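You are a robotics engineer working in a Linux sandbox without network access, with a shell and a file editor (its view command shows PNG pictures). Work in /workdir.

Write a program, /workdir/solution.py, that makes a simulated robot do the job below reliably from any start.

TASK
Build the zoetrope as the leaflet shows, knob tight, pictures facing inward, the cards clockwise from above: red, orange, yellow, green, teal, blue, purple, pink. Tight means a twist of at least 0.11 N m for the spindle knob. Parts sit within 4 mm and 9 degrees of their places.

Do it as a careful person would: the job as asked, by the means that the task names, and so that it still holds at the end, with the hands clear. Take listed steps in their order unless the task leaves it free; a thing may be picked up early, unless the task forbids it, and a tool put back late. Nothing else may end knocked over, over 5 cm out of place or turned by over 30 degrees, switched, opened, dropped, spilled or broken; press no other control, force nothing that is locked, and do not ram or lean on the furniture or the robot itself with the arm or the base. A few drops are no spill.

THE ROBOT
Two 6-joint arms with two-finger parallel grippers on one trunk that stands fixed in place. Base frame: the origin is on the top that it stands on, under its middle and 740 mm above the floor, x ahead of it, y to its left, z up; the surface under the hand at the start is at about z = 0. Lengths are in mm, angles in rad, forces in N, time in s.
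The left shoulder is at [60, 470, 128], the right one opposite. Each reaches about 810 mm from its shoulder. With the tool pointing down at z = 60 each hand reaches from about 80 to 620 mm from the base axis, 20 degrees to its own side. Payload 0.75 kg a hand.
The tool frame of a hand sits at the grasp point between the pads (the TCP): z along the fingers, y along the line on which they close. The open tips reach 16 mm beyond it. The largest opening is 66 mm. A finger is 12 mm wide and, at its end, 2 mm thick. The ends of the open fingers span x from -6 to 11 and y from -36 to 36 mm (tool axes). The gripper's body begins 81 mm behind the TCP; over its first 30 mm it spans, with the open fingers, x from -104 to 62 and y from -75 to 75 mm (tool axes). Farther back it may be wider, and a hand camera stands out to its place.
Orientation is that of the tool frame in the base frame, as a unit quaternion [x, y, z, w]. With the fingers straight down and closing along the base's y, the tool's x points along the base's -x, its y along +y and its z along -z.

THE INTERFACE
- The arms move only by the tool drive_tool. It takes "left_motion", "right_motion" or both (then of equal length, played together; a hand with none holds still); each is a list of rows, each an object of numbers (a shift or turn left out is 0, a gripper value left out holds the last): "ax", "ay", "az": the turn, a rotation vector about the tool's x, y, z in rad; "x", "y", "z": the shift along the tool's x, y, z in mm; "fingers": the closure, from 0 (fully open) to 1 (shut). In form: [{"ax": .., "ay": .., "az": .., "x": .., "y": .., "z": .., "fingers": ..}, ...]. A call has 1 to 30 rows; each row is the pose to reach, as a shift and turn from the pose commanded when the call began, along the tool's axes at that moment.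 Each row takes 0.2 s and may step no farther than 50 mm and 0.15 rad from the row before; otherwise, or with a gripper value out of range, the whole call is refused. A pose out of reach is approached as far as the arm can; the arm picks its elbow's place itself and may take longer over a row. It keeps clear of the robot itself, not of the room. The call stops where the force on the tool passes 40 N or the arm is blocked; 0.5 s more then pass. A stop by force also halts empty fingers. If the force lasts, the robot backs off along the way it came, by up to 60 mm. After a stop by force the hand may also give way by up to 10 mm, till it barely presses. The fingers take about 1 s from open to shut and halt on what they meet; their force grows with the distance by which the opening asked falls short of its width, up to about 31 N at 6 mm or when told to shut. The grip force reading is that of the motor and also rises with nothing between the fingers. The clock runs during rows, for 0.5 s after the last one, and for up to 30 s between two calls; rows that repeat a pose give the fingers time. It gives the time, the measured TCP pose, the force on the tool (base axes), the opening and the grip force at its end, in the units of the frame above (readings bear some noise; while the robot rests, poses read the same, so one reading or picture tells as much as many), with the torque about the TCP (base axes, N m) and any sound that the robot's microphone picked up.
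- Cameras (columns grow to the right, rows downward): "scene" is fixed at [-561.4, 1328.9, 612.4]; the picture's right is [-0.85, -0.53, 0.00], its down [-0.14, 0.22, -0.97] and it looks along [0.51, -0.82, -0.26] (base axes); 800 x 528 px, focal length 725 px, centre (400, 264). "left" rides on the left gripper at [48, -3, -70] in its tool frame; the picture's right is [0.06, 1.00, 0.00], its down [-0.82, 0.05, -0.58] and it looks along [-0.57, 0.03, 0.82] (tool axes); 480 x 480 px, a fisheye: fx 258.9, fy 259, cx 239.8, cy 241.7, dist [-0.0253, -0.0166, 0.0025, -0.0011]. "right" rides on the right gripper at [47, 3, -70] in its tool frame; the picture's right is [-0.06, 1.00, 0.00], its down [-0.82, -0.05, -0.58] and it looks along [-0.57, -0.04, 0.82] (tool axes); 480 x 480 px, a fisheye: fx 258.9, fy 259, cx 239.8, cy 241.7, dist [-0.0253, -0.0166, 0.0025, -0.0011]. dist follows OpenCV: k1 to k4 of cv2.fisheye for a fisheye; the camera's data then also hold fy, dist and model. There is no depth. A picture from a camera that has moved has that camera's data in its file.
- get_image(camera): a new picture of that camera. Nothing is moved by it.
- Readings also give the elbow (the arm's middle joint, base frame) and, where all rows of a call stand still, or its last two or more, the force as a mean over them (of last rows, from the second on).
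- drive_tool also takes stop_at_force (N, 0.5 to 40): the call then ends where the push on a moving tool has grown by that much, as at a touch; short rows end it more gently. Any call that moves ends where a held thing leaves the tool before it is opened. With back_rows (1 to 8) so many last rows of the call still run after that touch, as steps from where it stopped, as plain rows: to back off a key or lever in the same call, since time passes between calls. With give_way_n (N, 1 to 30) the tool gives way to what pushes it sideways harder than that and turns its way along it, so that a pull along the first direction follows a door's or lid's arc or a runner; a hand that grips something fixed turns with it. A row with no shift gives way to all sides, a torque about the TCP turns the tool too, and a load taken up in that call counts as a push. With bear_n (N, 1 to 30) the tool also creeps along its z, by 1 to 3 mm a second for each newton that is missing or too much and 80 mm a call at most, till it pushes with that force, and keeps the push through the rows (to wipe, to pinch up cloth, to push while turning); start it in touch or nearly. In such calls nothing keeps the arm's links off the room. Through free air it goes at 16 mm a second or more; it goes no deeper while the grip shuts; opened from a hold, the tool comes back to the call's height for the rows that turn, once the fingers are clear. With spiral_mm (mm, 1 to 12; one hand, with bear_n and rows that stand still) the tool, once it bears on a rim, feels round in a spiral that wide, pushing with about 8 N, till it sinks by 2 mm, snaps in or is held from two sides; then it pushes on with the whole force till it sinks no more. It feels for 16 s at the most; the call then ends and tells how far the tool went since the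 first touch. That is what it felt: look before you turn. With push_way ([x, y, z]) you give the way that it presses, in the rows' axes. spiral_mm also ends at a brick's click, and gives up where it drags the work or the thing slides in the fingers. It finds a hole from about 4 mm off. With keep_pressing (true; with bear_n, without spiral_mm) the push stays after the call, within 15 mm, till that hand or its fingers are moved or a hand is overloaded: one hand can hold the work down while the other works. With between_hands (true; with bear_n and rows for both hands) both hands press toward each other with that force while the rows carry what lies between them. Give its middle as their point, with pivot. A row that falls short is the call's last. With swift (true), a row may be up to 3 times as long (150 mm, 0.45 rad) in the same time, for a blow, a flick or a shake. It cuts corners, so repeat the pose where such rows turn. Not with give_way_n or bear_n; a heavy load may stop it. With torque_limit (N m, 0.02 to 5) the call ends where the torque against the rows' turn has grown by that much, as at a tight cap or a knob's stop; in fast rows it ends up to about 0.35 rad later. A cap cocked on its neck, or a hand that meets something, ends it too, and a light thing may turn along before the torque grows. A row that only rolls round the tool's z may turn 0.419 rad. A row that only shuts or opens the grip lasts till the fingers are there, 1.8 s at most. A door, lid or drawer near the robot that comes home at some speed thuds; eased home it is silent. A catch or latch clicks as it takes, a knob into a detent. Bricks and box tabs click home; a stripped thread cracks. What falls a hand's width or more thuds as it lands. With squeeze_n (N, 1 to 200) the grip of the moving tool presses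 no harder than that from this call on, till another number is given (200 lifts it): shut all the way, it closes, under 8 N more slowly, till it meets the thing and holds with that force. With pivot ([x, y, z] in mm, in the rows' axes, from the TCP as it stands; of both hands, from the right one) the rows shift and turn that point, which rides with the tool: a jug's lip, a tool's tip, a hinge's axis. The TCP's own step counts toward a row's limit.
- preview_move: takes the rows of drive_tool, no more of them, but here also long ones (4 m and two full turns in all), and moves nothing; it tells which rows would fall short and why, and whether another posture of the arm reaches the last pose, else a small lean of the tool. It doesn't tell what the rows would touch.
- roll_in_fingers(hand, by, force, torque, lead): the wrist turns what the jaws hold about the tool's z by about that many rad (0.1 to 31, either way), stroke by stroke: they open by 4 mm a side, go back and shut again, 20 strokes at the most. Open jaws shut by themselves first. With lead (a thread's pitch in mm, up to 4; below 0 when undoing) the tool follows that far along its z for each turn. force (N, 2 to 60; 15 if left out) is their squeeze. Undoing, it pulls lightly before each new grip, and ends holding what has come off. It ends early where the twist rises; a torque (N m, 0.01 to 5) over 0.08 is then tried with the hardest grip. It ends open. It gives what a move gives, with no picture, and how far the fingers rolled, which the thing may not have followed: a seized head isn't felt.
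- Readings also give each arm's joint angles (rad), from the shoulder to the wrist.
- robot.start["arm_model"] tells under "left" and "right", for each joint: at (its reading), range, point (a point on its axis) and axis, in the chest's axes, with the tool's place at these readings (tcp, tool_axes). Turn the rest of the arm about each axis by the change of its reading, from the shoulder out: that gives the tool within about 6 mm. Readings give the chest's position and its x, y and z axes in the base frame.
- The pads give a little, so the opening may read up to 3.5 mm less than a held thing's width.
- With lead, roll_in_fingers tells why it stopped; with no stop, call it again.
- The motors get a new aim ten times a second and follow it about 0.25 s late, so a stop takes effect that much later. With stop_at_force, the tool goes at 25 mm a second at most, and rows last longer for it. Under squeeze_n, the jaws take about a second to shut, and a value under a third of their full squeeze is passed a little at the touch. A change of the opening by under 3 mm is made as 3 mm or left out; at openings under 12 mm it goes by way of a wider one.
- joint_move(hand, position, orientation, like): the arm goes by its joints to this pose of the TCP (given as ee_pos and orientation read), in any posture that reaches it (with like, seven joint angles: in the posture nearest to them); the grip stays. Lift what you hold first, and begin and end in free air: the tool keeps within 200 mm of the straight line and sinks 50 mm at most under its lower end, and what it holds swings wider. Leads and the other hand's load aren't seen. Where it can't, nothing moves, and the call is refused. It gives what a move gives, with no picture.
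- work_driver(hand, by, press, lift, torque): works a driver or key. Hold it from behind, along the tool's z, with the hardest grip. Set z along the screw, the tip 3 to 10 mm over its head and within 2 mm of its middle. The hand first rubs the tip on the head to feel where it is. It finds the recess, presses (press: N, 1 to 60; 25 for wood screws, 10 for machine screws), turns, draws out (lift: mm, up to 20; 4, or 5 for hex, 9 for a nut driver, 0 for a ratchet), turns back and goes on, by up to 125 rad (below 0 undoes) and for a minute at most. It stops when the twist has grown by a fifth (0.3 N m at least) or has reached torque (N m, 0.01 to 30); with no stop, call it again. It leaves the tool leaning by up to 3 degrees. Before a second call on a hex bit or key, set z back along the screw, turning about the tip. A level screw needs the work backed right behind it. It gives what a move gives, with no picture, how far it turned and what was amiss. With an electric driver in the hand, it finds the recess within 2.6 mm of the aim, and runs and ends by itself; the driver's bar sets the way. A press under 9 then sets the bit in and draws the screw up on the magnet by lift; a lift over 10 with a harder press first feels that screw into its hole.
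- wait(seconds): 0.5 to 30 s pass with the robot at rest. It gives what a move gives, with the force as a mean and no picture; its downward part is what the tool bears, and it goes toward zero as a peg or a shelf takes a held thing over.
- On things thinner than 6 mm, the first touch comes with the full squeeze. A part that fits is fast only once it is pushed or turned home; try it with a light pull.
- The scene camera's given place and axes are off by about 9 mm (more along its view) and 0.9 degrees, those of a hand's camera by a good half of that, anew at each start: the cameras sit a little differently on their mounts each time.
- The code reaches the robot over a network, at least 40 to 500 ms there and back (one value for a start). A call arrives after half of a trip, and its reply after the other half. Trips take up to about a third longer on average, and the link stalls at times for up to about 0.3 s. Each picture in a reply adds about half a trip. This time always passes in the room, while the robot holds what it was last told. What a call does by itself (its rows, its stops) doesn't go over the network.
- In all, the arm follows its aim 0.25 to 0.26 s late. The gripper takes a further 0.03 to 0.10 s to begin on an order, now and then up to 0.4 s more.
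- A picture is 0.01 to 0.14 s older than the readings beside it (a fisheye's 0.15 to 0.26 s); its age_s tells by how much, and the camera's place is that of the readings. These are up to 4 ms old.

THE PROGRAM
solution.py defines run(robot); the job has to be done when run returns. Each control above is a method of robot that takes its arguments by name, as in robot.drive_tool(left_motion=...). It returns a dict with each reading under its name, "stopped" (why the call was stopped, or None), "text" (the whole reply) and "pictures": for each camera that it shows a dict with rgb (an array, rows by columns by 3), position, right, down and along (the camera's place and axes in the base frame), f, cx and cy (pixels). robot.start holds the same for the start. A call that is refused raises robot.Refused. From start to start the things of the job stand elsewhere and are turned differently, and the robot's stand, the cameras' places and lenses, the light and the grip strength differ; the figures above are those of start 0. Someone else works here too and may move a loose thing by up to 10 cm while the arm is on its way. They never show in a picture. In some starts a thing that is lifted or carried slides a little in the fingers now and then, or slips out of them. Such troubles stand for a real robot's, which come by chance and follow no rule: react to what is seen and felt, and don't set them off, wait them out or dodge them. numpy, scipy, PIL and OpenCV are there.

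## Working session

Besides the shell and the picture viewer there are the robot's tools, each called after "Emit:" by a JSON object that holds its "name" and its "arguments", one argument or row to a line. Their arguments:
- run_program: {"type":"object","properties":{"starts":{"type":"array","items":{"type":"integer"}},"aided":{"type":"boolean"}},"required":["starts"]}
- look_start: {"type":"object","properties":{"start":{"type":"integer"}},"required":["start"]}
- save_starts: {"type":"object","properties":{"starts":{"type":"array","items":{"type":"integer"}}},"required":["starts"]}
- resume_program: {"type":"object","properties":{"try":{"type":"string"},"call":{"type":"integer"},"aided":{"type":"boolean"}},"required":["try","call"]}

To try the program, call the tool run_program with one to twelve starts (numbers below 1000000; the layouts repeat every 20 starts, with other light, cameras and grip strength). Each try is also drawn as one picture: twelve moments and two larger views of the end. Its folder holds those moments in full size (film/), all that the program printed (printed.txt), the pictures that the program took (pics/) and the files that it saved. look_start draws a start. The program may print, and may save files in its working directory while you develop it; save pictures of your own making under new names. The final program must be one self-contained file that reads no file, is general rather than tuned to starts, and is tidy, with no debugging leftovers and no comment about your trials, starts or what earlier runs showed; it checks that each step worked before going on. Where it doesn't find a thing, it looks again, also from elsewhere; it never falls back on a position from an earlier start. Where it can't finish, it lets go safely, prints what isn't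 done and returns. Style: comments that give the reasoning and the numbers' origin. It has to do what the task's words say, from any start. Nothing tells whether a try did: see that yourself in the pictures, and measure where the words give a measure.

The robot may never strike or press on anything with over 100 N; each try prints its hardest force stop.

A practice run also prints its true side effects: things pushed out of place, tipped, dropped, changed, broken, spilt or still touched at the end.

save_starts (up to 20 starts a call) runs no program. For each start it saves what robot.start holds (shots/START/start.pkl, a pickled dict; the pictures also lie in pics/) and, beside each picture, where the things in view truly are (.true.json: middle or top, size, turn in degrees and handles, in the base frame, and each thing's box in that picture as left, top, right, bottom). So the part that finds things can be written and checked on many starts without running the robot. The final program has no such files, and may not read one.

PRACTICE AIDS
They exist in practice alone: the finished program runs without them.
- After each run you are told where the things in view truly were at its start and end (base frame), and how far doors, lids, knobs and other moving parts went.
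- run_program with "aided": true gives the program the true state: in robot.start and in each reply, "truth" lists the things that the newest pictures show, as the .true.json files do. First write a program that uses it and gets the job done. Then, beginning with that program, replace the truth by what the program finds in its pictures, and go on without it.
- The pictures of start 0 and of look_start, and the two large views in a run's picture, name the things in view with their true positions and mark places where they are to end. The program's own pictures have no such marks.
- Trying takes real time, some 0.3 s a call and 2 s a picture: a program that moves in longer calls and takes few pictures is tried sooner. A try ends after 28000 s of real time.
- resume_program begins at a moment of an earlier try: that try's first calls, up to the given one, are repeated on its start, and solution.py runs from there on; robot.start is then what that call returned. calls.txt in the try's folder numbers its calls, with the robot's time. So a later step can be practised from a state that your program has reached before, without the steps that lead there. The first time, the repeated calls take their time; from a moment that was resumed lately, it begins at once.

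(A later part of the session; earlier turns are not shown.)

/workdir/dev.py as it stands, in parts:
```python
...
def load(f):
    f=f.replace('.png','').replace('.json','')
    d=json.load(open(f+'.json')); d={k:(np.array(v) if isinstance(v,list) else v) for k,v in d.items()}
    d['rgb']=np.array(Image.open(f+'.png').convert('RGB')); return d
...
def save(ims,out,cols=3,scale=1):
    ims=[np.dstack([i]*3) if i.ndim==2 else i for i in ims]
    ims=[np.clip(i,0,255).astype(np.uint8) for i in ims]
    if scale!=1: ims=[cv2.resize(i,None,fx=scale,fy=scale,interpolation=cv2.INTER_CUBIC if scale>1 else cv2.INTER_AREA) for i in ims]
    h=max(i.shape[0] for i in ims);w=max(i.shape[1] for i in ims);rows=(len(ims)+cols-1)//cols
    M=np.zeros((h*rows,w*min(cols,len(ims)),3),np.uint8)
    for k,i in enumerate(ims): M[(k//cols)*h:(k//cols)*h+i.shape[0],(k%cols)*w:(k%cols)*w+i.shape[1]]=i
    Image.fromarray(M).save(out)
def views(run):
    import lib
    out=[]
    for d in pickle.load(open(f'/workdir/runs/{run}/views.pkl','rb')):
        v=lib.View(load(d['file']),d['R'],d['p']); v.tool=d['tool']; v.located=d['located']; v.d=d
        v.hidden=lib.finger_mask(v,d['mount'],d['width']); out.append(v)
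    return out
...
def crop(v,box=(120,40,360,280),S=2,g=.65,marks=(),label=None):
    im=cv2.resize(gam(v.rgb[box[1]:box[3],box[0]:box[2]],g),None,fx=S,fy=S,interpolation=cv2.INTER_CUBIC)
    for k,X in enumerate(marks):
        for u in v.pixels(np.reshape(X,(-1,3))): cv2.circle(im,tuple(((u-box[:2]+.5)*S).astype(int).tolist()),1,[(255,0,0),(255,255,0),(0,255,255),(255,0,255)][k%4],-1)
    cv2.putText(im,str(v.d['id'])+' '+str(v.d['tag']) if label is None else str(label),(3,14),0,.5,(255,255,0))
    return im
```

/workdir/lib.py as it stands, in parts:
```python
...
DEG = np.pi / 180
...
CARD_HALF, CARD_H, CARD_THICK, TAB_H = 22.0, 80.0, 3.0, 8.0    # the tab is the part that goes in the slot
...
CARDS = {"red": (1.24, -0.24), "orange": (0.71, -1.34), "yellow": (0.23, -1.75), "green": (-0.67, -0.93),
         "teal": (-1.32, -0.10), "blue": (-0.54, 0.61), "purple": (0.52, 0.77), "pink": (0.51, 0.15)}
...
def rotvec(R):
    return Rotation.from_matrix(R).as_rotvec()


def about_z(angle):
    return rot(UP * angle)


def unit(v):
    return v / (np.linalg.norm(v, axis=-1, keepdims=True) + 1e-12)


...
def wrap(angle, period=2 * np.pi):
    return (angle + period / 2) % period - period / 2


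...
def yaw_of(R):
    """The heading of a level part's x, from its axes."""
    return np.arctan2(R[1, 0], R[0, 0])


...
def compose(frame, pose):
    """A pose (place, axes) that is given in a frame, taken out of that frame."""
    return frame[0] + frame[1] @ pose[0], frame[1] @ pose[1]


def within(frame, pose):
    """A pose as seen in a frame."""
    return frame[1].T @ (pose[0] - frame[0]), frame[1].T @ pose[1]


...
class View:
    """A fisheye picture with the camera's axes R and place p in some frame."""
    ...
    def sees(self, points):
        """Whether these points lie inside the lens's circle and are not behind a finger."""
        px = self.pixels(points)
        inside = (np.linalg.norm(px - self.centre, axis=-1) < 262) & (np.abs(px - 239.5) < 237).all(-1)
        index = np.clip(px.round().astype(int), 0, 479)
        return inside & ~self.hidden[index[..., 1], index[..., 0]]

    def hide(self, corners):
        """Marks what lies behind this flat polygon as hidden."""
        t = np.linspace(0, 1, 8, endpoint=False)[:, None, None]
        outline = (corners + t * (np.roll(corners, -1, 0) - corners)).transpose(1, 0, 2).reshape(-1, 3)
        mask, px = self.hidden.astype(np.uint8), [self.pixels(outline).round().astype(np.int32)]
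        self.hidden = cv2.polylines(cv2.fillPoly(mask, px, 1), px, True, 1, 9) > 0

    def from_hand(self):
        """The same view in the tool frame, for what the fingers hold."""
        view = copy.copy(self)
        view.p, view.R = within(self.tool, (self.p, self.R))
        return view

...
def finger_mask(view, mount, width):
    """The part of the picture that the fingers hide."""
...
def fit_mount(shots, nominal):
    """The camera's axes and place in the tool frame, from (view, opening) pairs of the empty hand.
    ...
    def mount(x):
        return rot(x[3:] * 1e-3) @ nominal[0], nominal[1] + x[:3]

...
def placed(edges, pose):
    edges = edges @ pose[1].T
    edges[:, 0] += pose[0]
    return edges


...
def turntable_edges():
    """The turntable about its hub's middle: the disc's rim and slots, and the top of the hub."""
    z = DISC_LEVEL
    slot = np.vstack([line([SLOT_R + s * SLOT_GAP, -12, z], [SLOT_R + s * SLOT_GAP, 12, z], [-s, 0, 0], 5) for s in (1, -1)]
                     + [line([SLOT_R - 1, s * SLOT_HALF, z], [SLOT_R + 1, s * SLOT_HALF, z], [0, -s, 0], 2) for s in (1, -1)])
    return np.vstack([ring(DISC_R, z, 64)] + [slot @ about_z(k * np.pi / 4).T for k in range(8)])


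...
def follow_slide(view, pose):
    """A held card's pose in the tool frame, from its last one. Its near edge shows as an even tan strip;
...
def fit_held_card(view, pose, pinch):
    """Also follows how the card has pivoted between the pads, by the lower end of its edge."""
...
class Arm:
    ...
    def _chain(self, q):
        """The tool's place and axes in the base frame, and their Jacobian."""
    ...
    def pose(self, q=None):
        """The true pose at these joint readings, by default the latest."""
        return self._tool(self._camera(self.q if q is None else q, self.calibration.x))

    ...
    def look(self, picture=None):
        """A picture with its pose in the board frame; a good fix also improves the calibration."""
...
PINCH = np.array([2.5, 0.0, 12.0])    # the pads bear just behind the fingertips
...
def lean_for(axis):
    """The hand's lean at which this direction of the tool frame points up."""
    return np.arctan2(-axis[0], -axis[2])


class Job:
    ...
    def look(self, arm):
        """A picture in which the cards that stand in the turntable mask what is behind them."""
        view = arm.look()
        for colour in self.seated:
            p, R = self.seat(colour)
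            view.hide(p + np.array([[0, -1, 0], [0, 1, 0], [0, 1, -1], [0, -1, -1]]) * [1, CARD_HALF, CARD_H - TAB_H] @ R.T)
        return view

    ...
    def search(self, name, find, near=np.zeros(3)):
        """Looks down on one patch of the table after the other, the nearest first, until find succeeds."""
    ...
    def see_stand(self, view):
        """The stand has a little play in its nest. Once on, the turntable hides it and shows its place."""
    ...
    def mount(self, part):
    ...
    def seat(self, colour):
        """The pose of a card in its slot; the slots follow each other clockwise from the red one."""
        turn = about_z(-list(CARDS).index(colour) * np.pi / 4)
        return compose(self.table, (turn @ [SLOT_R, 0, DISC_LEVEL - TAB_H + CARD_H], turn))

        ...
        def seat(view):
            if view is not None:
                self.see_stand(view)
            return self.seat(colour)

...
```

View /workdir/v/a.png

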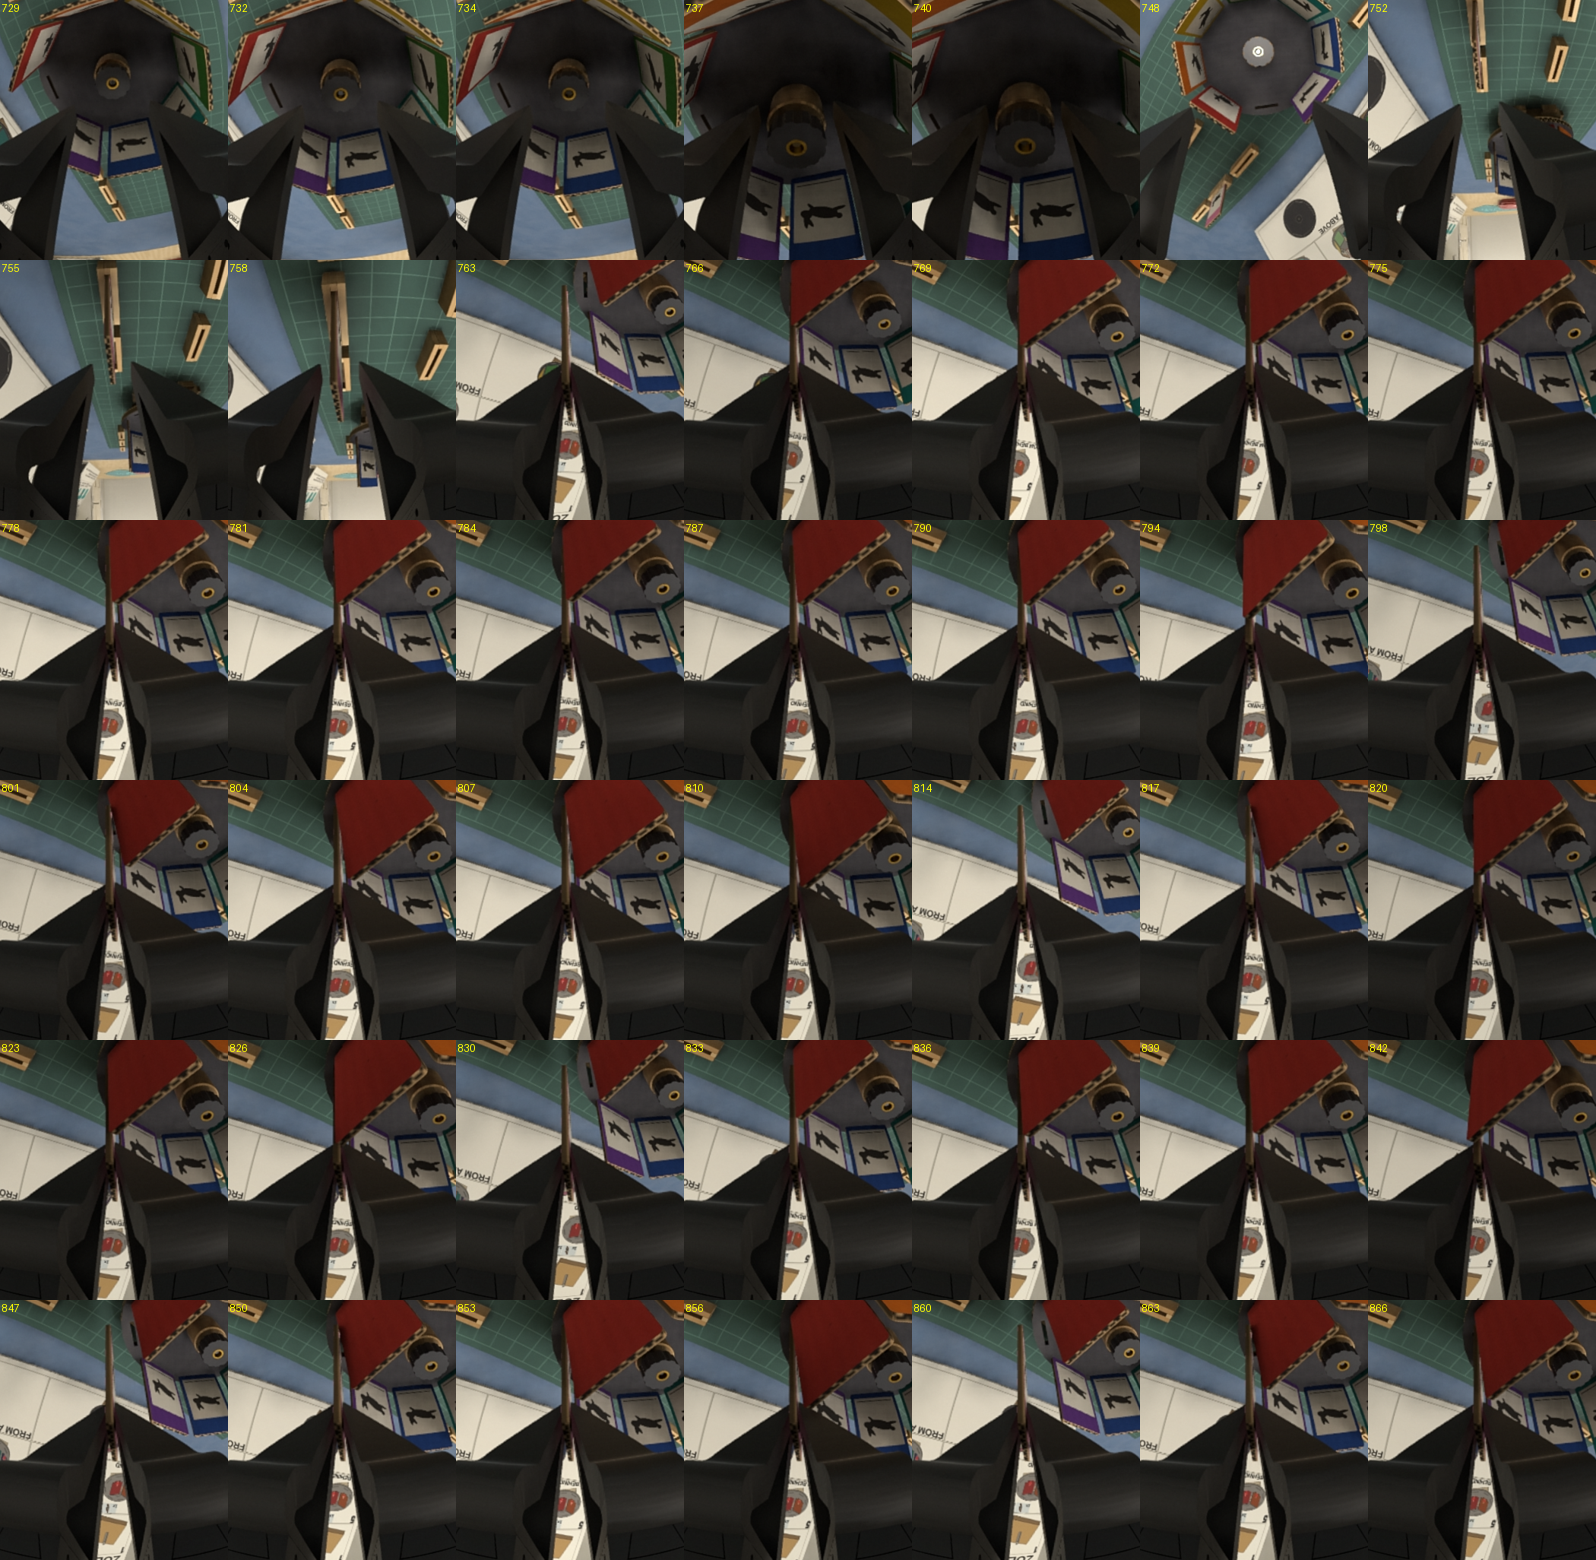

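```bash
cd /workdir && cat > t43.py <<'E'
import pickle,sys,glob,re,numpy as np
for d in sys.argv[1:]:
    V=pickle.load(open(d+'/views.pkl','rb')); L=open(d+'/log.txt').read().split('\n')
    where={}; top=sub=''
    for l in L:
        if re.match(r'^\w',l) and '[call' in l: top=' '.join(l.split()[:2])
        if re.match(r'^  \w',l) and '[call' in l: sub=l.split()[0]
        m=re.search(r'look \w+ -> v(\d+)',l)
        if m: where[int(m.group(1))]=top.replace('add_card ','')+'/'+sub
    last={}; print(d)
    for v in V:
        T=v['truth']; tt=T.get('slotted turntable')
        for n,t in T.items():
            if 'picture card' in n and abs(t['centre'][2]-81)<2 and tt and np.hypot(*(np.array(t['centre'])-tt['centre'])[:2])<68:
                r=np.hypot(*(np.array(t['centre'])-tt['centre'])[:2]); k=t['tilt']
                if abs(k-last.get(n,0))>=2: print('   ',n.split()[0],'v%d'%v['id'],where.get(v['id']),'tilt',last.get(n),'->',k,'r %.1f'%r); last[n]=k
                last.setdefault(n,k)
print(t)
E
python3 t43.py runs/030_* runs/029_*; ls runs/031_start100/pics/763*; cat runs/031_start100/pics/763_right.json
```

```text
runs/030_start11
    red v93 orange/see_ring tilt 1 -> 4 r 59.0
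    orange v109 yellow/insert_card tilt 1 -> 4 r 64.0
    orange v110 yellow/see_ring tilt 4 -> 0 r 63.0
    red v117 green/see_ring tilt 4 -> 0 r 62.0
    orange v127 green/insert_card tilt 0 -> 2 r 62.3
    yellow v127 green/insert_card tilt 1 -> 3 r 64.1
    red v128 green/see_ring tilt 0 -> 5 r 58.0
    orange v128 green/see_ring tilt 2 -> 0 r 61.6
    yellow v128 green/see_ring tilt 3 -> 0 r 62.1
    red v133 teal/see_ring tilt 5 -> 2 r 60.1
    red v142 teal/see_ring tilt 2 -> 0 r 62.2
    red v159 blue/insert_card tilt 0 -> 6 r 59.0
    orange v159 blue/insert_card tilt 0 -> 4 r 60.1
    orange v160 blue/see_ring tilt 4 -> 0 r 61.5
    blue v160 blue/see_ring tilt 1 -> 3 r 60.8
    red v165 purple/see_ring tilt 6 -> 0 r 62.2
    blue v173 purple/see_ring tilt 3 -> 5 r 59.0
    blue v178 pink/see_ring tilt 5 -> 2 r 60.8
    red v186 pink/insert_card tilt 0 -> 2 r 63.1
    orange v186 pink/insert_card tilt 0 -> 2 r 62.4
    purple v186 pink/insert_card tilt 0 -> 2 r 62.1
    red v187 pink/insert_card tilt 2 -> 0 r 62.1
    orange v187 pink/insert_card tilt 2 -> 0 r 61.6
    blue v187 pink/insert_card tilt 2 -> 0 r 62.3
    purple v187 pink/insert_card tilt 2 -> 0 r 62.1
    red v191 pink/insert_card tilt 0 -> 2 r 63.1
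    orange v191 pink/insert_card tilt 0 -> 2 r 61.6
    blue v191 pink/insert_card tilt 0 -> 2 r 61.6
    purple v191 pink/insert_card tilt 0 -> 2 r 62.0
    red v192 pink/see_ring tilt 2 -> 0 r 62.1
    orange v192 pink/see_ring tilt 2 -> 0 r 62.3
    blue v192 pink/see_ring tilt 2 -> 0 r 61.6
    purple v192 pink/see_ring tilt 2 -> 0 r 62.0
runs/030_start12
    orange v106 yellow/insert_card tilt 1 -> 6 r 66.0
    yellow v106 yellow/insert_card tilt None -> 2 r 61.5
    yellow v107 yellow/see_ring tilt 2 -> 0 r 62.2
    teal v138 teal/see_ring tilt None -> 3 r 60.8
    orange v143 blue/see_ring tilt 6 -> 0 r 62.2
    red v150 blue/insert_card tilt 1 -> 3 r 61.0
    orange v150 blue/insert_card tilt 0 -> 4 r 59.4
    red v151 blue/see_ring tilt 3 -> 0 r 62.0
    teal v151 blue/see_ring tilt 3 -> 0 r 62.0
    red v182 pink/insert_card tilt 0 -> 2 r 63.1
    yellow v182 pink/insert_card tilt 0 -> 2 r 61.1
    purple v182 pink/insert_card tilt 0 -> 2 r 62.1
    red v183 pink/insert_card tilt 2 -> 0 r 62.0
    yellow v183 pink/insert_card tilt 2 -> 0 r 62.0
    purple v183 pink/insert_card tilt 2 -> 0 r 61.1
runs/030_start15
    yellow v110 yellow/insert_card tilt None -> 2 r 61.5
    yellow v111 yellow/see_ring tilt 2 -> 0 r 62.2
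    yellow v126 green/insert_card tilt 0 -> 3 r 64.0
    yellow v127 green/see_ring tilt 3 -> 0 r 62.0
    teal v159 blue/insert_card tilt 1 -> 3 r 64.0
    teal v160 blue/see_ring tilt 3 -> 0 r 62.0
    orange v174 purple/insert_card tilt 1 -> 6 r 58.0
    teal v174 purple/insert_card tilt 0 -> 2 r 62.2
    blue v174 purple/insert_card tilt 1 -> 4 r 64.0
    teal v175 purple/see_ring tilt 2 -> 0 r 62.2
    blue v175 purple/see_ring tilt 4 -> 0 r 62.0
runs/030_start16
    red v93 orange/insert_card tilt 0 -> 2 r 63.0
    red v94 orange/see_ring tilt 2 -> 0 r 62.0
    red v196 pink/insert_card tilt 0 -> 2 r 63.0
    red v197 pink/see_ring tilt 2 -> 0 r 62.0
runs/030_start17
    red v113 yellow/insert_card tilt 0 -> 2 r 62.2
    red v114 yellow/see_ring tilt 2 -> 0 r 62.2
    yellow v168 purple/insert_card tilt 1 -> 3 r 60.1
    yellow v169 purple/see_ring tilt 3 -> 0 r 62.2
    red v181 pink/insert_card tilt 0 -> 4 r 64.0
    purple v181 pink/insert_card tilt 0 -> 2 r 62.0
    pink v181 pink/insert_card tilt None -> 2 r 61.5
    red v182 pink/see_ring tilt 4 -> 0 r 62.0
    purple v182 pink/see_ring tilt 2 -> 0 r 62.0
runs/030_start9
runs/029_start12
    yellow v128 yellow/insert_card tilt None -> 2 r 61.5
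    yellow v129 yellow/see_ring tilt 2 -> 0 r 62.2
    yellow v151 green/insert_card tilt 0 -> 2 r 62.1
    yellow v152 green/insert_card tilt 2 -> 0 r 62.0
    orange v160 green/insert_card tilt 1 -> 5 r 58.9
    orange v168 green/insert_card tilt 5 -> 0 r 61.8
    yellow v168 green/insert_card tilt 0 -> 3 r 59.4
    yellow v173 green/insert_card tilt 3 -> 0 r 61.8
    yellow v253 purple/insert_card tilt 0 -> 3 r 64.4
    orange v266 purple/insert_card tilt 0 -> 4 r 65.2
    yellow v266 purple/insert_card tilt 3 -> 5 r 65.9
    blue v266 purple/insert_card tilt 0 -> 5 r 58.1
    orange v282 pink/see_ring tilt 4 -> 0 r 62.2
    yellow v282 pink/see_ring tilt 5 -> 0 r 62.0
    orange v290 pink/insert_card tilt 0 -> 2 r 63.0
    yellow v290 pink/insert_card tilt 0 -> 2 r 62.1
    orange v291 pink/insert_card tilt 2 -> 0 r 61.6
    yellow v291 pink/insert_card tilt 2 -> 0 r 62.0
    yellow v296 pink/see_ring tilt 0 -> 3 r 63.0
runs/029_start14
    orange v99 orange/insert_card tilt None -> 2 r 61.5
    orange v100 orange/see_ring tilt 2 -> 0 r 62.9
    yellow v116 yellow/insert_card tilt None -> 2 r 62.2
    yellow v117 yellow/see_ring tilt 2 -> 0 r 62.2
    orange v146 teal/insert_card tilt 0 -> 2 r 62.0
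    yellow v146 teal/insert_card tilt 0 -> 2 r 62.2
    orange v147 teal/see_ring tilt 2 -> 0 r 62.0
    yellow v147 teal/see_ring tilt 2 -> 0 r 62.2
    teal v147 teal/see_ring tilt 1 -> 4 r 58.7
    teal v185 pink/see_ring tilt 4 -> 1 r 61.0
    green v194 pink/see_ring tilt 1 -> 4 r 59.5
runs/029_start18
    red v85 orange/insert_card tilt 0 -> 2 r 63.0
    red v86 orange/see_ring tilt 2 -> 0 r 62.0
    red v100 yellow/insert_card tilt 0 -> 2 r 62.2
    red v101 yellow/see_ring tilt 2 -> 0 r 62.2
    yellow v101 yellow/see_ring tilt 1 -> 3 r 59.4
    yellow v107 green/see_ring tilt 3 -> 5 r 59.0
    yellow v129 teal/see_ring tilt 5 -> 0 r 62.2
    yellow v139 teal/insert_card tilt 0 -> 3 r 62.9
    green v139 teal/insert_card tilt 1 -> 3 r 63.0
    red v140 teal/see_ring tilt 0 -> 4 r 59.4
    yellow v140 teal/see_ring tilt 3 -> 0 r 62.2
    green v140 teal/see_ring tilt 3 -> 0 r 62.0
    teal v140 teal/see_ring tilt 1 -> 3 r 60.1
    red v155 blue/insert_card tilt 4 -> 6 r 59.0
    teal v156 blue/see_ring tilt 3 -> 5 r 58.0
    red v163 purple/see_ring tilt 6 -> 0 r 62.2
    teal v163 purple/see_ring tilt 5 -> 0 r 61.5
    purple v172 purple/see_ring tilt 1 -> 3 r 60.1
    purple v178 pink/see_ring tilt 3 -> 0 r 62.0
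runs/029_start9
    orange v117 yellow/insert_card tilt 1 -> 3 r 64.0
    orange v118 yellow/see_ring tilt 3 -> 0 r 62.0
    orange v137 green/insert_card tilt 0 -> 2 r 62.0
    orange v138 green/insert_card tilt 2 -> 0 r 62.2
    orange v144 green/insert_card tilt 0 -> 5 r 59.4
    yellow v144 green/insert_card tilt 1 -> 5 r 58.7
    red v162 green/insert_card tilt 1 -> 4 r 61.5
    orange v162 green/insert_card tilt 5 -> 2 r 63.5
    yellow v162 green/insert_card tilt 5 -> 2 r 63.2
    red v163 insert_card left/insert_card tilt 4 -> 0 r 61.7
    orange v163 insert_card left/insert_card tilt 2 -> 0 r 62.2
    yellow v163 insert_card left/insert_card tilt 2 -> 0 r 62.3
{'name': 'zoetrope leaflet', 'centre': [642.0, -71.0, 133.0], 'size': [420.0, 193.0, 265.0], 'yaw': -101.0, 'tilt': 0, 'foot_top_z': [0.0, 265.0]}
runs/031_start100/pics/763_right.json
runs/031_start100/pics/763_right.png
{"position": [358.5, -152.9, 195.0], "right": [-0.649, 0.7608, -0.007], "down": [0.3806, 0.3326, 0.8629], "along": [0.6588, 0.5573, -0.5053], "f": 258.9, "cx": 239.8, "cy": 241.7, "fy": 259.0, "dist": [-0.0253, -0.0166, 0.0025, -0.0011], "model": "fisheye", "age_s": 0.199}
```

Emit:
{"name": "save_starts", "arguments": {
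  "starts": [100]
}}

```text
shots/100: start.pkl, pics/000_scene.true.json, pics/000_right.true.json, pics/000_left.true.json
```

```bash
cd /workdir && ls runs/031_start100/pics | grep png | head -16 | tr '\n' ' '; head -30 runs/031_start100/calls.txt | tr '\n' ';'; cat dev.py; cat t36.py
```

```text
000_left.png 000_right.png 000_scene.png 004_left.png 008_left.png 012_left.png 017_right.png 020_right.png 024_right.png 028_right.png 033_right.png 037_right.png 040_right.png 044_right.png 051_right.png 055_right.png 1 1.1 s joint_move;2 3.7 s drive_tool;3 4.6 s drive_tool;4 4.8 s get_image;5 7.3 s drive_tool;6 8.2 s drive_tool;7 8.4 s get_image;8 11.7 s drive_tool;9 12.6 s drive_tool;10 12.8 s get_image;11 14.2 s joint_move;12 16.9 s drive_tool;13 17.9 s drive_tool;14 18.1 s get_image;15 20.5 s drive_tool;16 21.4 s drive_tool;17 21.6 s get_image;18 26.2 s drive_tool;19 27.1 s drive_tool;20 27.3 s get_image;21 33.6 s drive_tool;22 34.5 s drive_tool;23 34.8 s get_image;24 43.1 s preview_move;25 44.8 s drive_tool;26 45.7 s drive_tool;27 45.9 s get_image;28 47.8 s drive_tool;29 48.8 s drive_tool;30 49.0 s get_image;import json,numpy as np,cv2,pickle,glob,os,re
from PIL import Image
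def load(f):
    f=f.replace('.png','').replace('.json','')
    d=json.load(open(f+'.json')); d={k:(np.array(v) if isinstance(v,list) else v) for k,v in d.items()}
    d['rgb']=np.array(Image.open(f+'.png').convert('RGB')); return d
def truth(i):
    t={}
    for c in ('scene','left','right'):
        for th in json.load(open(f'/workdir/shots/{i%20}/pics/000_{c}.true.json'))['things']: t[th['name']]=th
    return t
def save(ims,out,cols=3,scale=1):
    ims=[np.dstack([i]*3) if i.ndim==2 else i for i in ims]
    ims=[np.clip(i,0,255).astype(np.uint8) for i in ims]
    if scale!=1: ims=[cv2.resize(i,None,fx=scale,fy=scale,interpolation=cv2.INTER_CUBIC if scale>1 else cv2.INTER_AREA) for i in ims]
    h=max(i.shape[0] for i in ims);w=max(i.shape[1] for i in ims);rows=(len(ims)+cols-1)//cols
    M=np.zeros((h*rows,w*min(cols,len(ims)),3),np.uint8)
    for k,i in enumerate(ims): M[(k//cols)*h:(k//cols)*h+i.shape[0],(k%cols)*w:(k%cols)*w+i.shape[1]]=i
    Image.fromarray(M).save(out)
def views(run):
    import lib
    out=[]
    for d in pickle.load(open(f'/workdir/runs/{run}/views.pkl','rb')):
        v=lib.View(load(d['file']),d['R'],d['p']); v.tool=d['tool']; v.located=d['located']; v.d=d
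        v.hidden=lib.finger_mask(v,d['mount'],d['width']); out.append(v)
    return out
def gam(im,g=.65): return (255*(np.clip(im,0,255)/255)**g).astype(np.uint8)
def rectify(v,c,ex,ey,half,res,g=.6,tick=10):
    a=np.arange(-half[0],half[0],res); b=np.arange(-half[1],half[1],res)
    X=np.array(c,float)+a[None,:,None]*np.array(ex)+b[:,None,None]*np.array(ey)
    u=v.pixels(X).astype(np.float32)
    im=cv2.remap(gam(v.rgb,g),u[...,0],u[...,1],cv2.INTER_CUBIC)
    if tick:
      for k in range(-int(half[0]//tick)*tick,int(half[0]),tick):
        x=int((k+half[0])/res); cv2.line(im,(x,0),(x,8),(255,255,0)); cv2.putText(im,str(k),(x-8,20),0,.35,(255,255,0))
      for k in range(-int(half[1]//tick)*tick,int(half[1]),tick):
        x=int((k+half[1])/res); cv2.line(im,(0,x),(8,x),(255,255,0)); cv2.putText(im,str(k),(10,x+4),0,.35,(255,255,0))
    return im
def crop(v,box=(120,40,360,280),S=2,g=.65,marks=(),label=None):
    im=cv2.resize(gam(v.rgb[box[1]:box[3],box[0]:box[2]],g),None,fx=S,fy=S,interpolation=cv2.INTER_CUBIC)
    for k,X in enumerate(marks):
        for u in v.pixels(np.reshape(X,(-1,3))): cv2.circle(im,tuple(((u-box[:2]+.5)*S).astype(int).tolist()),1,[(255,0,0),(255,255,0),(0,255,255),(255,0,255)][k%4],-1)
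    cv2.putText(im,str(v.d['id'])+' '+str(v.d['tag']) if label is None else str(label),(3,14),0,.5,(255,255,0))
    return im
from t25 import *
ims=[]
for a in sys.argv[1:]:
    run,ids=a.split(':'); D=pickle.load(open(f'runs/{run}/views.pkl','rb'))
    for i in ids.split(','): ims.append(crop(one(D[int(i)]),(190,60,290,330),3))
save(ims,'v/a.png',6)
```

```bash
cd /workdir && cat > t44.py <<'E'
from dev import *
import lib; from lib import *
np.set_printoptions(precision=1,suppress=True,linewidth=200)
class R: start=pickle.load(open('shots/100/start.pkl','rb'))
job=Job(R); arm=job.right
fs=sorted(glob.glob('runs/031_start100/pics/*_right.png'),key=lambda f:int(os.path.basename(f).split('_')[0]))
def setq(pic):
    C=Rotation.from_matrix(np.c_[pic['right'],pic['down'],pic['along']]).as_matrix(); Rt=C@arm.stated_mount[0].T; pt=pic['position']-Rt@arm.stated_mount[1]
    best=None
    for q in (arm.q.copy(),arm.q_model.copy()):
        for _ in range(80):
            p,Rr,Jj=arm._chain(q); s=np.linalg.solve(Jj,np.r_[pt-p,rotvec(Rt@Rr.T)]); q=q+s/max(1,np.abs(s).max()/.3)
        if np.abs(s).max()<1e-5 and q[2]>0: q[5]=wrap(q[5]); arm.q=q; return
    print('IK?')
shots=[]
for f,w in zip(fs[:5],(66,66,66,39.8,19.7)):
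    pic=load(f); setq(pic); arm.width=w; shots.append((arm.look(pic),w))
arm.mount=fit_mount(shots,arm.stated_mount); print(arm.mount[1]-arm.stated_mount[1])
out={}
for f in fs[5:40:3]+fs[-48:-6]:
    n=int(os.path.basename(f).split('_')[0]); pic=load(f); setq(pic); arm.width=2 if n>760 else 66 if n==748 else 20 if n>750 else 40
    v=arm.look(pic); v.d=dict(id=n,tag=''); out[n]=(f,v.R,v.p,v.tool,v.located,arm.width)
    if n>700: print(n,v.located,v.tool[0],v.tool[0]-arm.pose()[0])
pickle.dump((out,arm.mount),open('t44.pkl','wb'))
E
python3 t44.py
```

```text
[ 8.6  1.7 -5.7]
729 True [ 10.1   0.3 149.7] [ 0.1 -0.  -0. ]
732 True [  9.9  -0.3 131.5] [-0.1  0.  -0.1]
734 True [ 10.1  -0.1 131.7] [-0.1  0.1  0. ]
737 True [10.1 -0.9 77.1] [-0.1  0.2 -0.1]
740 True [10.6 -0.1 77.1] [-0.1 -0.  -0.1]
748 True [ 31.  -32.4 177.8] [ 0.1  0.  -0. ]
752 True [  83.7 -207.5  137.4] [-0.  -0.  -0.1]
755 True [  84.2 -207.9  108.3] [-0.   0.1  0.1]
758 True [  83.6 -207.1   82.7] [-0.  0.  0.]
763 True [ 64.1 -57.3 153.3] [0.2 0.2 0.1]
766 True [ 51.5 -44.8 138. ] [0.  0.  0.2]
769 True [ 51.7 -44.7 126. ] [-0.   0.  -0.2]
772 True [ 53.1 -45.4 127. ] [ 0.  -0.   0.1]
775 True [ 52.6 -45.3 127.2] [ 0. -0.  0.]
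778 True [ 53.2 -46.4 127.7] [-0.2 -0.1 -0. ]
781 True [ 52.2 -46.2 127.7] [-0.1 -0.  -0.1]
784 True [ 53.8 -46.  128.4] [0.1 0.3 0.3]
787 True [ 53.4 -48.3 127.8] [ 0.  0. -0.]
790 True [ 52.8 -48.3 128. ] [-0.1 -0.1  0.1]
794 True [ 55.2 -46.2 121.2] [0.3 0.  0.1]
798 True [ 61.8 -61.  151.6] [ 0.4 -0.4  0. ]
801 True [ 49.7 -47.2 136.9] [-0.2  0.2  0.1]
804 True [ 49.  -46.9 125.7] [-0.   0.1 -0.1]
807 True [ 49.3 -47.  126. ] [-0.1  0.   0.1]
810 True [ 52.  -44.7 121. ] [-0.1  0.6 -0.1]
814 True [ 62.4 -60.  152. ] [ 0.3 -0.3 -0.1]
817 True [ 49.3 -47.1 134.5] [-0.1  0.   0.1]
820 True [ 49.1 -46.3 125.6] [-0.2  0.1 -0.1]
823 True [ 49.9 -47.4 125.9] [0.  0.1 0.1]
826 True [ 52.  -45.1 120.9] [ 0.   0.2 -0.1]
830 True [ 62.  -61.3 149.9] [ 0.2 -0.1  0. ]
833 True [ 51.2 -46.7 135.7] [ 0.1 -0.1  0.2]
836 True [ 50.  -45.7 125.6] [-0.2  0.  -0.1]
839 True [ 51.  -45.7 126.2] [-0.   0.1  0. ]
842 True [ 54.  -43.5 121. ] [0.1 0.1 0.1]
847 True [ 63.6 -60.4 151. ] [ 0.4 -0.1 -0.1]
850 True [ 50.9 -46.5 135.5] [-0.1  0.1 -0.1]
853 True [ 50.7 -45.8 125.5] [-0.1  0.   0.1]
856 True [ 53.4 -44.  121.1] [-0.  -0.   0.2]
860 True [ 63.2 -59.8 151.4] [ 0.4 -0.1  0. ]
863 True [ 50.9 -46.2 135.6] [-0.   0.1 -0.1]
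866 True [ 50.3 -45.6 125.3] [-0.1 -0.1  0.1]
```

```bash
cd /workdir && cat > t45.py <<'E'
from dev import *
import lib; from lib import *
np.set_printoptions(precision=1,suppress=True,linewidth=200)
out,mount=pickle.load(open('t44.pkl','rb'))
class R: start=pickle.load(open('shots/100/start.pkl','rb'))
job=Job(R); job.done=['knob']; job.seated=list(CARDS)[:7]
job.stand=(np.array([10,.7,25.]),np.eye(3)); job.table=(np.array([10,.7,56.]),about_z(-85*DEG))
def get(n):
    f,Rr,p,tool,loc,w=out[n]; v=View(load(f),Rr,p); v.tool=tool; v.hidden=finger_mask(v,mount,w); v.d=dict(id=n,tag='')
    for colour in job.seated:
        p,Rr=job.seat(colour); v.hide(p+np.array([[0,-1,0],[0,1,0],[0,1,-1],[0,-1,-1]])*[1,CARD_HALF,CARD_H-TAB_H]@Rr.T)
    return v
_fp=lib.fit_part; M=[0]
def fp(*a,**k):
    r=_fp(*a,**k); M[0]=(r[1],a[0][0].sees(placed(a[1],r[0])[:,0]).sum()); return r
lib.fit_part=fp
v=get(758); held=within(v.tool,(np.array([84.1,-205,89.]),np.eye(3))); up=unit(held[1][:,2]*[1,0,1]); nn=np.array([0,np.sign(held[1][1,0]),0]); held=(held[0]*[1,0,1],np.c_[nn,np.cross(up,nn),up])
ims=[]
for n in [748,748]+[k for k in out if k>760]:
    v=get(n); job.see_stand(v); T=job.table
    s='%d table %s tilt %s yaw %.1f match %.2f n %d'%(n,T[0],T[1][:2,2]/DEG,yaw_of(T[1])/DEG,*M[0])
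    if n>760:
        held=fit_held_card(v.from_hand(),held,PINCH) if v.tool[0][2]>145 else follow_slide(v.from_hand(),held)
        c=compose(v.tool,held); foot=c[0]-80*c[1][:,2]; seat=job.seat('pink'); mouth=seat[0]-72*seat[1][:,2]
        s+=' held %s lean %.1f | foot r,t,z %s  card tilt %s yaw %.1f'%(held[0],lean_for(held[1][:,2])/DEG,(foot-mouth)@seat[1],c[1][:,2]@seat[1][:,:2]/DEG,wrap(yaw_of(c[1])-yaw_of(seat[1]),np.pi)/DEG)
        if n in (763,798,814,830,847,807,810,823):
            v=get(n); E=placed(turntable_edges(),T)[:,0]
            near=np.sign(within(c,(v.p,v.R))[0][1])
            ims.append(crop(v,(200,60,330,300),3,marks=[E[v.sees(E)],c[0]+np.array([[x,near*y,z] for x in(-1.5,1.5) for y,z in ((22,0),(22,-72),(13,-80))])@c[1].T]))
    print(s)
save(ims,'v/a.png',4)
E
python3 t45.py
```

```text
748 table [10.7  0.2 56.1] tilt [-0.1 -0. ] yaw -85.9 match 0.79 n 105
748 table [10.7  0.2 56.1] tilt [-0.1 -0.1] yaw -86.9 match 0.78 n 106
763 table [10.7  0.4 56. ] tilt [-0.1  0.1] yaw -90.1 match 0.87 n 118 held [-4.1  0.  -4.6] lean 24.0 | foot r,t,z [16.6  0.1 30.3]  card tilt [ 0.2 -0.8] yaw -0.3
766 table [10.5  0.5 56. ] tilt [-0.3 -0. ] yaw -90.1 match 0.85 n 109 held [-4.3  0.  -4.9] lean 24.0 | foot r,t,z [-0.9 -0.7 15.3]  card tilt [ 0.1 -0.1] yaw -0.5
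769 table [10.6  0.7 56. ] tilt [-0.3 -0.4] yaw -90.3 match 0.83 n 100 held [-4.4  0.  -5.2] lean 24.0 | foot r,t,z [-1.3 -1.   3.8]  card tilt [0.3 0.6] yaw 0.2
772 table [10.6  0.8 56. ] tilt [-0.3 -0.4] yaw -91.0 match 0.82 n 105 held [-4.3  0.  -5.1] lean 24.0 | foot r,t,z [0.6 0.3 4.7]  card tilt [-0.1  0.5] yaw 0.4
775 table [10.6  0.7 56. ] tilt [-0.3 -0.4] yaw -91.6 match 0.82 n 105 held [-4.3  0.  -5. ] lean 24.0 | foot r,t,z [-0.6  0.7  4.7]  card tilt [0.6 0.5] yaw 0.4
778 table [10.6  0.7 56. ] tilt [-0.3 -0.4] yaw -92.4 match 0.83 n 106 held [-4.3  0.  -5.1] lean 24.0 | foot r,t,z [0.8 1.2 5.4]  card tilt [0.4 0.7] yaw 0.7
781 table [10.6  0.8 56. ] tilt [-0.4 -0.4] yaw -92.8 match 0.84 n 105 held [-4.4  0.  -5.2] lean 24.0 | foot r,t,z [-1.1  0.5  5.4]  card tilt [1.3 0.9] yaw 0.2
784 table [10.6  0.7 56. ] tilt [-0.3 -0.3] yaw -93.4 match 0.79 n 105 held [-4.3  0.  -5.1] lean 24.0 | foot r,t,z [-0.3  3.   6. ]  card tilt [1.4 0.5] yaw 0.5
787 table [10.6  0.7 56. ] tilt [-0.4 -0.3] yaw -94.1 match 0.82 n 109 held [-4.3  0.  -5. ] lean 24.0 | foot r,t,z [1.  1.4 5.3]  card tilt [1.5 1.1] yaw 0.6
790 table [10.6  0.6 56. ] tilt [-0.4 -0.1] yaw -94.2 match 0.81 n 109 held [-4.3  0.  -5.1] lean 24.0 | foot r,t,z [-0.1  0.9  5.4]  card tilt [2.3 1.1] yaw -0.1
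794 table [10.6  1.  56.1] tilt [ 0.1 -0.3] yaw -94.2 match 0.76 n 100 held [-4.5  0.  -5.4] lean 24.0 | foot r,t,z [ 0.   5.  -0.6]  card tilt [1.9 0. ] yaw -0.1
798 table [10.7  0.9 56. ] tilt [-0.  -0.4] yaw -93.7 match 0.80 n 119 held [-4.4  0.  -5.1] lean 24.2 | foot r,t,z [18.3 -0.1 29.7]  card tilt [-0.4  0.1] yaw -0.7
801 table [10.4  0.8 56. ] tilt [ 0.1 -0.5] yaw -93.6 match 0.80 n 111 held [-4.3  0.  -4.8] lean 24.2 | foot r,t,z [-0.   0.1 14.7]  card tilt [-0.5 -0. ] yaw -0.2
804 table [10.3  0.9 56. ] tilt [ 0.2 -0.6] yaw -93.6 match 0.87 n 99 held [-4.3  0.  -4.9] lean 24.2 | foot r,t,z [-0.7 -0.6  3.7]  card tilt [-0.5  0.2] yaw -0.3
807 table [10.3  0.9 56. ] tilt [ 0.2 -0.6] yaw -93.6 match 0.84 n 102 held [-4.3  0.  -4.8] lean 24.2 | foot r,t,z [-0.1 -0.5  4. ]  card tilt [-0.8  0.2] yaw 0.2
810 table [10.5  1.1 56. ] tilt [ 0.3 -0.8] yaw -93.7 match 0.87 n 93 held [-4.3  0.  -4.9] lean 24.2 | foot r,t,z [ 0.4  4.2 -0.7]  card tilt [-1.2 -0.8] yaw 0.5
814 table [10.6  0.9 56. ] tilt [ 0.1 -0.4] yaw -91.3 match 0.81 n 119 held [-4.4  0.  -5. ] lean 24.2 | foot r,t,z [17.8 -2.5 30. ]  card tilt [-0.4  0.2] yaw -2.6
817 table [10.4  0.9 56. ] tilt [ 0.1 -0.5] yaw -91.3 match 0.85 n 104 held [-4.3  0.  -4.9] lean 24.2 | foot r,t,z [-0.3 -3.1 12.5]  card tilt [-0.6  0.3] yaw -2.3
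820 table [10.4  1.1 56. ] tilt [ 0.1 -0.7] yaw -91.3 match 0.85 n 98 held [-4.4  0.  -5. ] lean 24.2 | foot r,t,z [-1.4 -2.6  3.8]  card tilt [-0.2  0.2] yaw -1.9
823 table [10.5  1.1 56. ] tilt [-0.1 -0.8] yaw -91.3 match 0.84 n 99 held [-4.3  0.  -4.9] lean 24.2 | foot r,t,z [ 0.1 -2.9  3.9]  card tilt [-0.3  0.4] yaw -2.3
826 table [10.4  1.  56.1] tilt [ 0.5 -0.6] yaw -91.3 match 0.85 n 89 held [-4.6  0.  -5.5] lean 24.2 | foot r,t,z [ 0.7  1.7 -0.2]  card tilt [-1.2 -1.1] yaw -2.0
830 table [10.6  1.  56. ] tilt [ 0.3 -0.4] yaw -90.7 match 0.82 n 119 held [-4.5  0.  -5. ] lean 24.4 | foot r,t,z [18.6 -5.2 28.1]  card tilt [-0.6  0.5] yaw -3.4
833 table [10.4  1.1 56. ] tilt [ 0.1 -0.6] yaw -90.7 match 0.83 n 104 held [-4.4  0.  -5. ] lean 24.4 | foot r,t,z [ 1.1 -1.8 13.9]  card tilt [-0.9  0.1] yaw -1.4
836 table [10.4  1.1 56. ] tilt [ 0.2 -0.7] yaw -90.7 match 0.85 n 98 held [-4.5  0.  -5. ] lean 24.4 | foot r,t,z [-1.1 -2.1  3.9]  card tilt [-0.5  0.1] yaw -1.4
839 table [10.5  1.2 56. ] tilt [ 0.1 -0.7] yaw -90.7 match 0.83 n 95 held [-4.5  0.  -5.1] lean 24.4 | foot r,t,z [-0.  -1.1  4.5]  card tilt [-0.6  0. ] yaw -1.3
842 table [10.5  1.1 56.1] tilt [ 0.4 -0.5] yaw -90.7 match 0.80 n 90 held [-4.5  0.  -5. ] lean 24.4 | foot r,t,z [ 0.9  4.  -0.8]  card tilt [-1.  -1.5] yaw -1.0
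847 table [10.6  1.1 56. ] tilt [ 0.2 -0.4] yaw -89.0 match 0.84 n 120 held [-4.3  0.  -4.8] lean 24.3 | foot r,t,z [18.9 -5.1 29. ]  card tilt [-0.6 -0.1] yaw -3.9
850 table [10.5  1.  56. ] tilt [ 0.1 -0.5] yaw -89.0 match 0.83 n 106 held [-4.4  0.  -4.9] lean 24.3 | foot r,t,z [ 0.5 -4.  13.4]  card tilt [-0.7  0.1] yaw -3.8
853 table [10.5  1.2 56. ] tilt [ 0.1 -0.6] yaw -89.0 match 0.84 n 95 held [-4.4  0.  -5. ] lean 24.3 | foot r,t,z [-0.6 -3.9  3.6]  card tilt [-0.3  0.3] yaw -3.8
856 table [10.4  1.1 56.2] tilt [ 0.6 -0.3] yaw -89.0 match 0.81 n 87 held [-4.5  0.  -5.2] lean 24.3 | foot r,t,z [ 0.5  0.9 -0.4]  card tilt [-0.7 -1.4] yaw -3.5
860 table [10.6  1.1 56. ] tilt [ 0.3 -0.3] yaw -89.2 match 0.83 n 120 held [-4.5  0.  -4.9] lean 24.8 | foot r,t,z [18.2 -5.2 29.5]  card tilt [-0.5  0.1] yaw -4.2
863 table [10.6  1.2 55.9] tilt [ 0.1 -0.6] yaw -89.2 match 0.82 n 105 held [-4.5  0.  -4.8] lean 24.8 | foot r,t,z [ 0.4 -4.1 13.6]  card tilt [-0.8  0.5] yaw -3.8
866 table [10.5  1.2 56. ] tilt [ 0.  -0.6] yaw -89.2 match 0.83 n 93 held [-4.5  0.  -4.9] lean 24.8 | foot r,t,z [-1.  -3.6  3.4]  card tilt [-0.3  0.2] yaw -3.9
```

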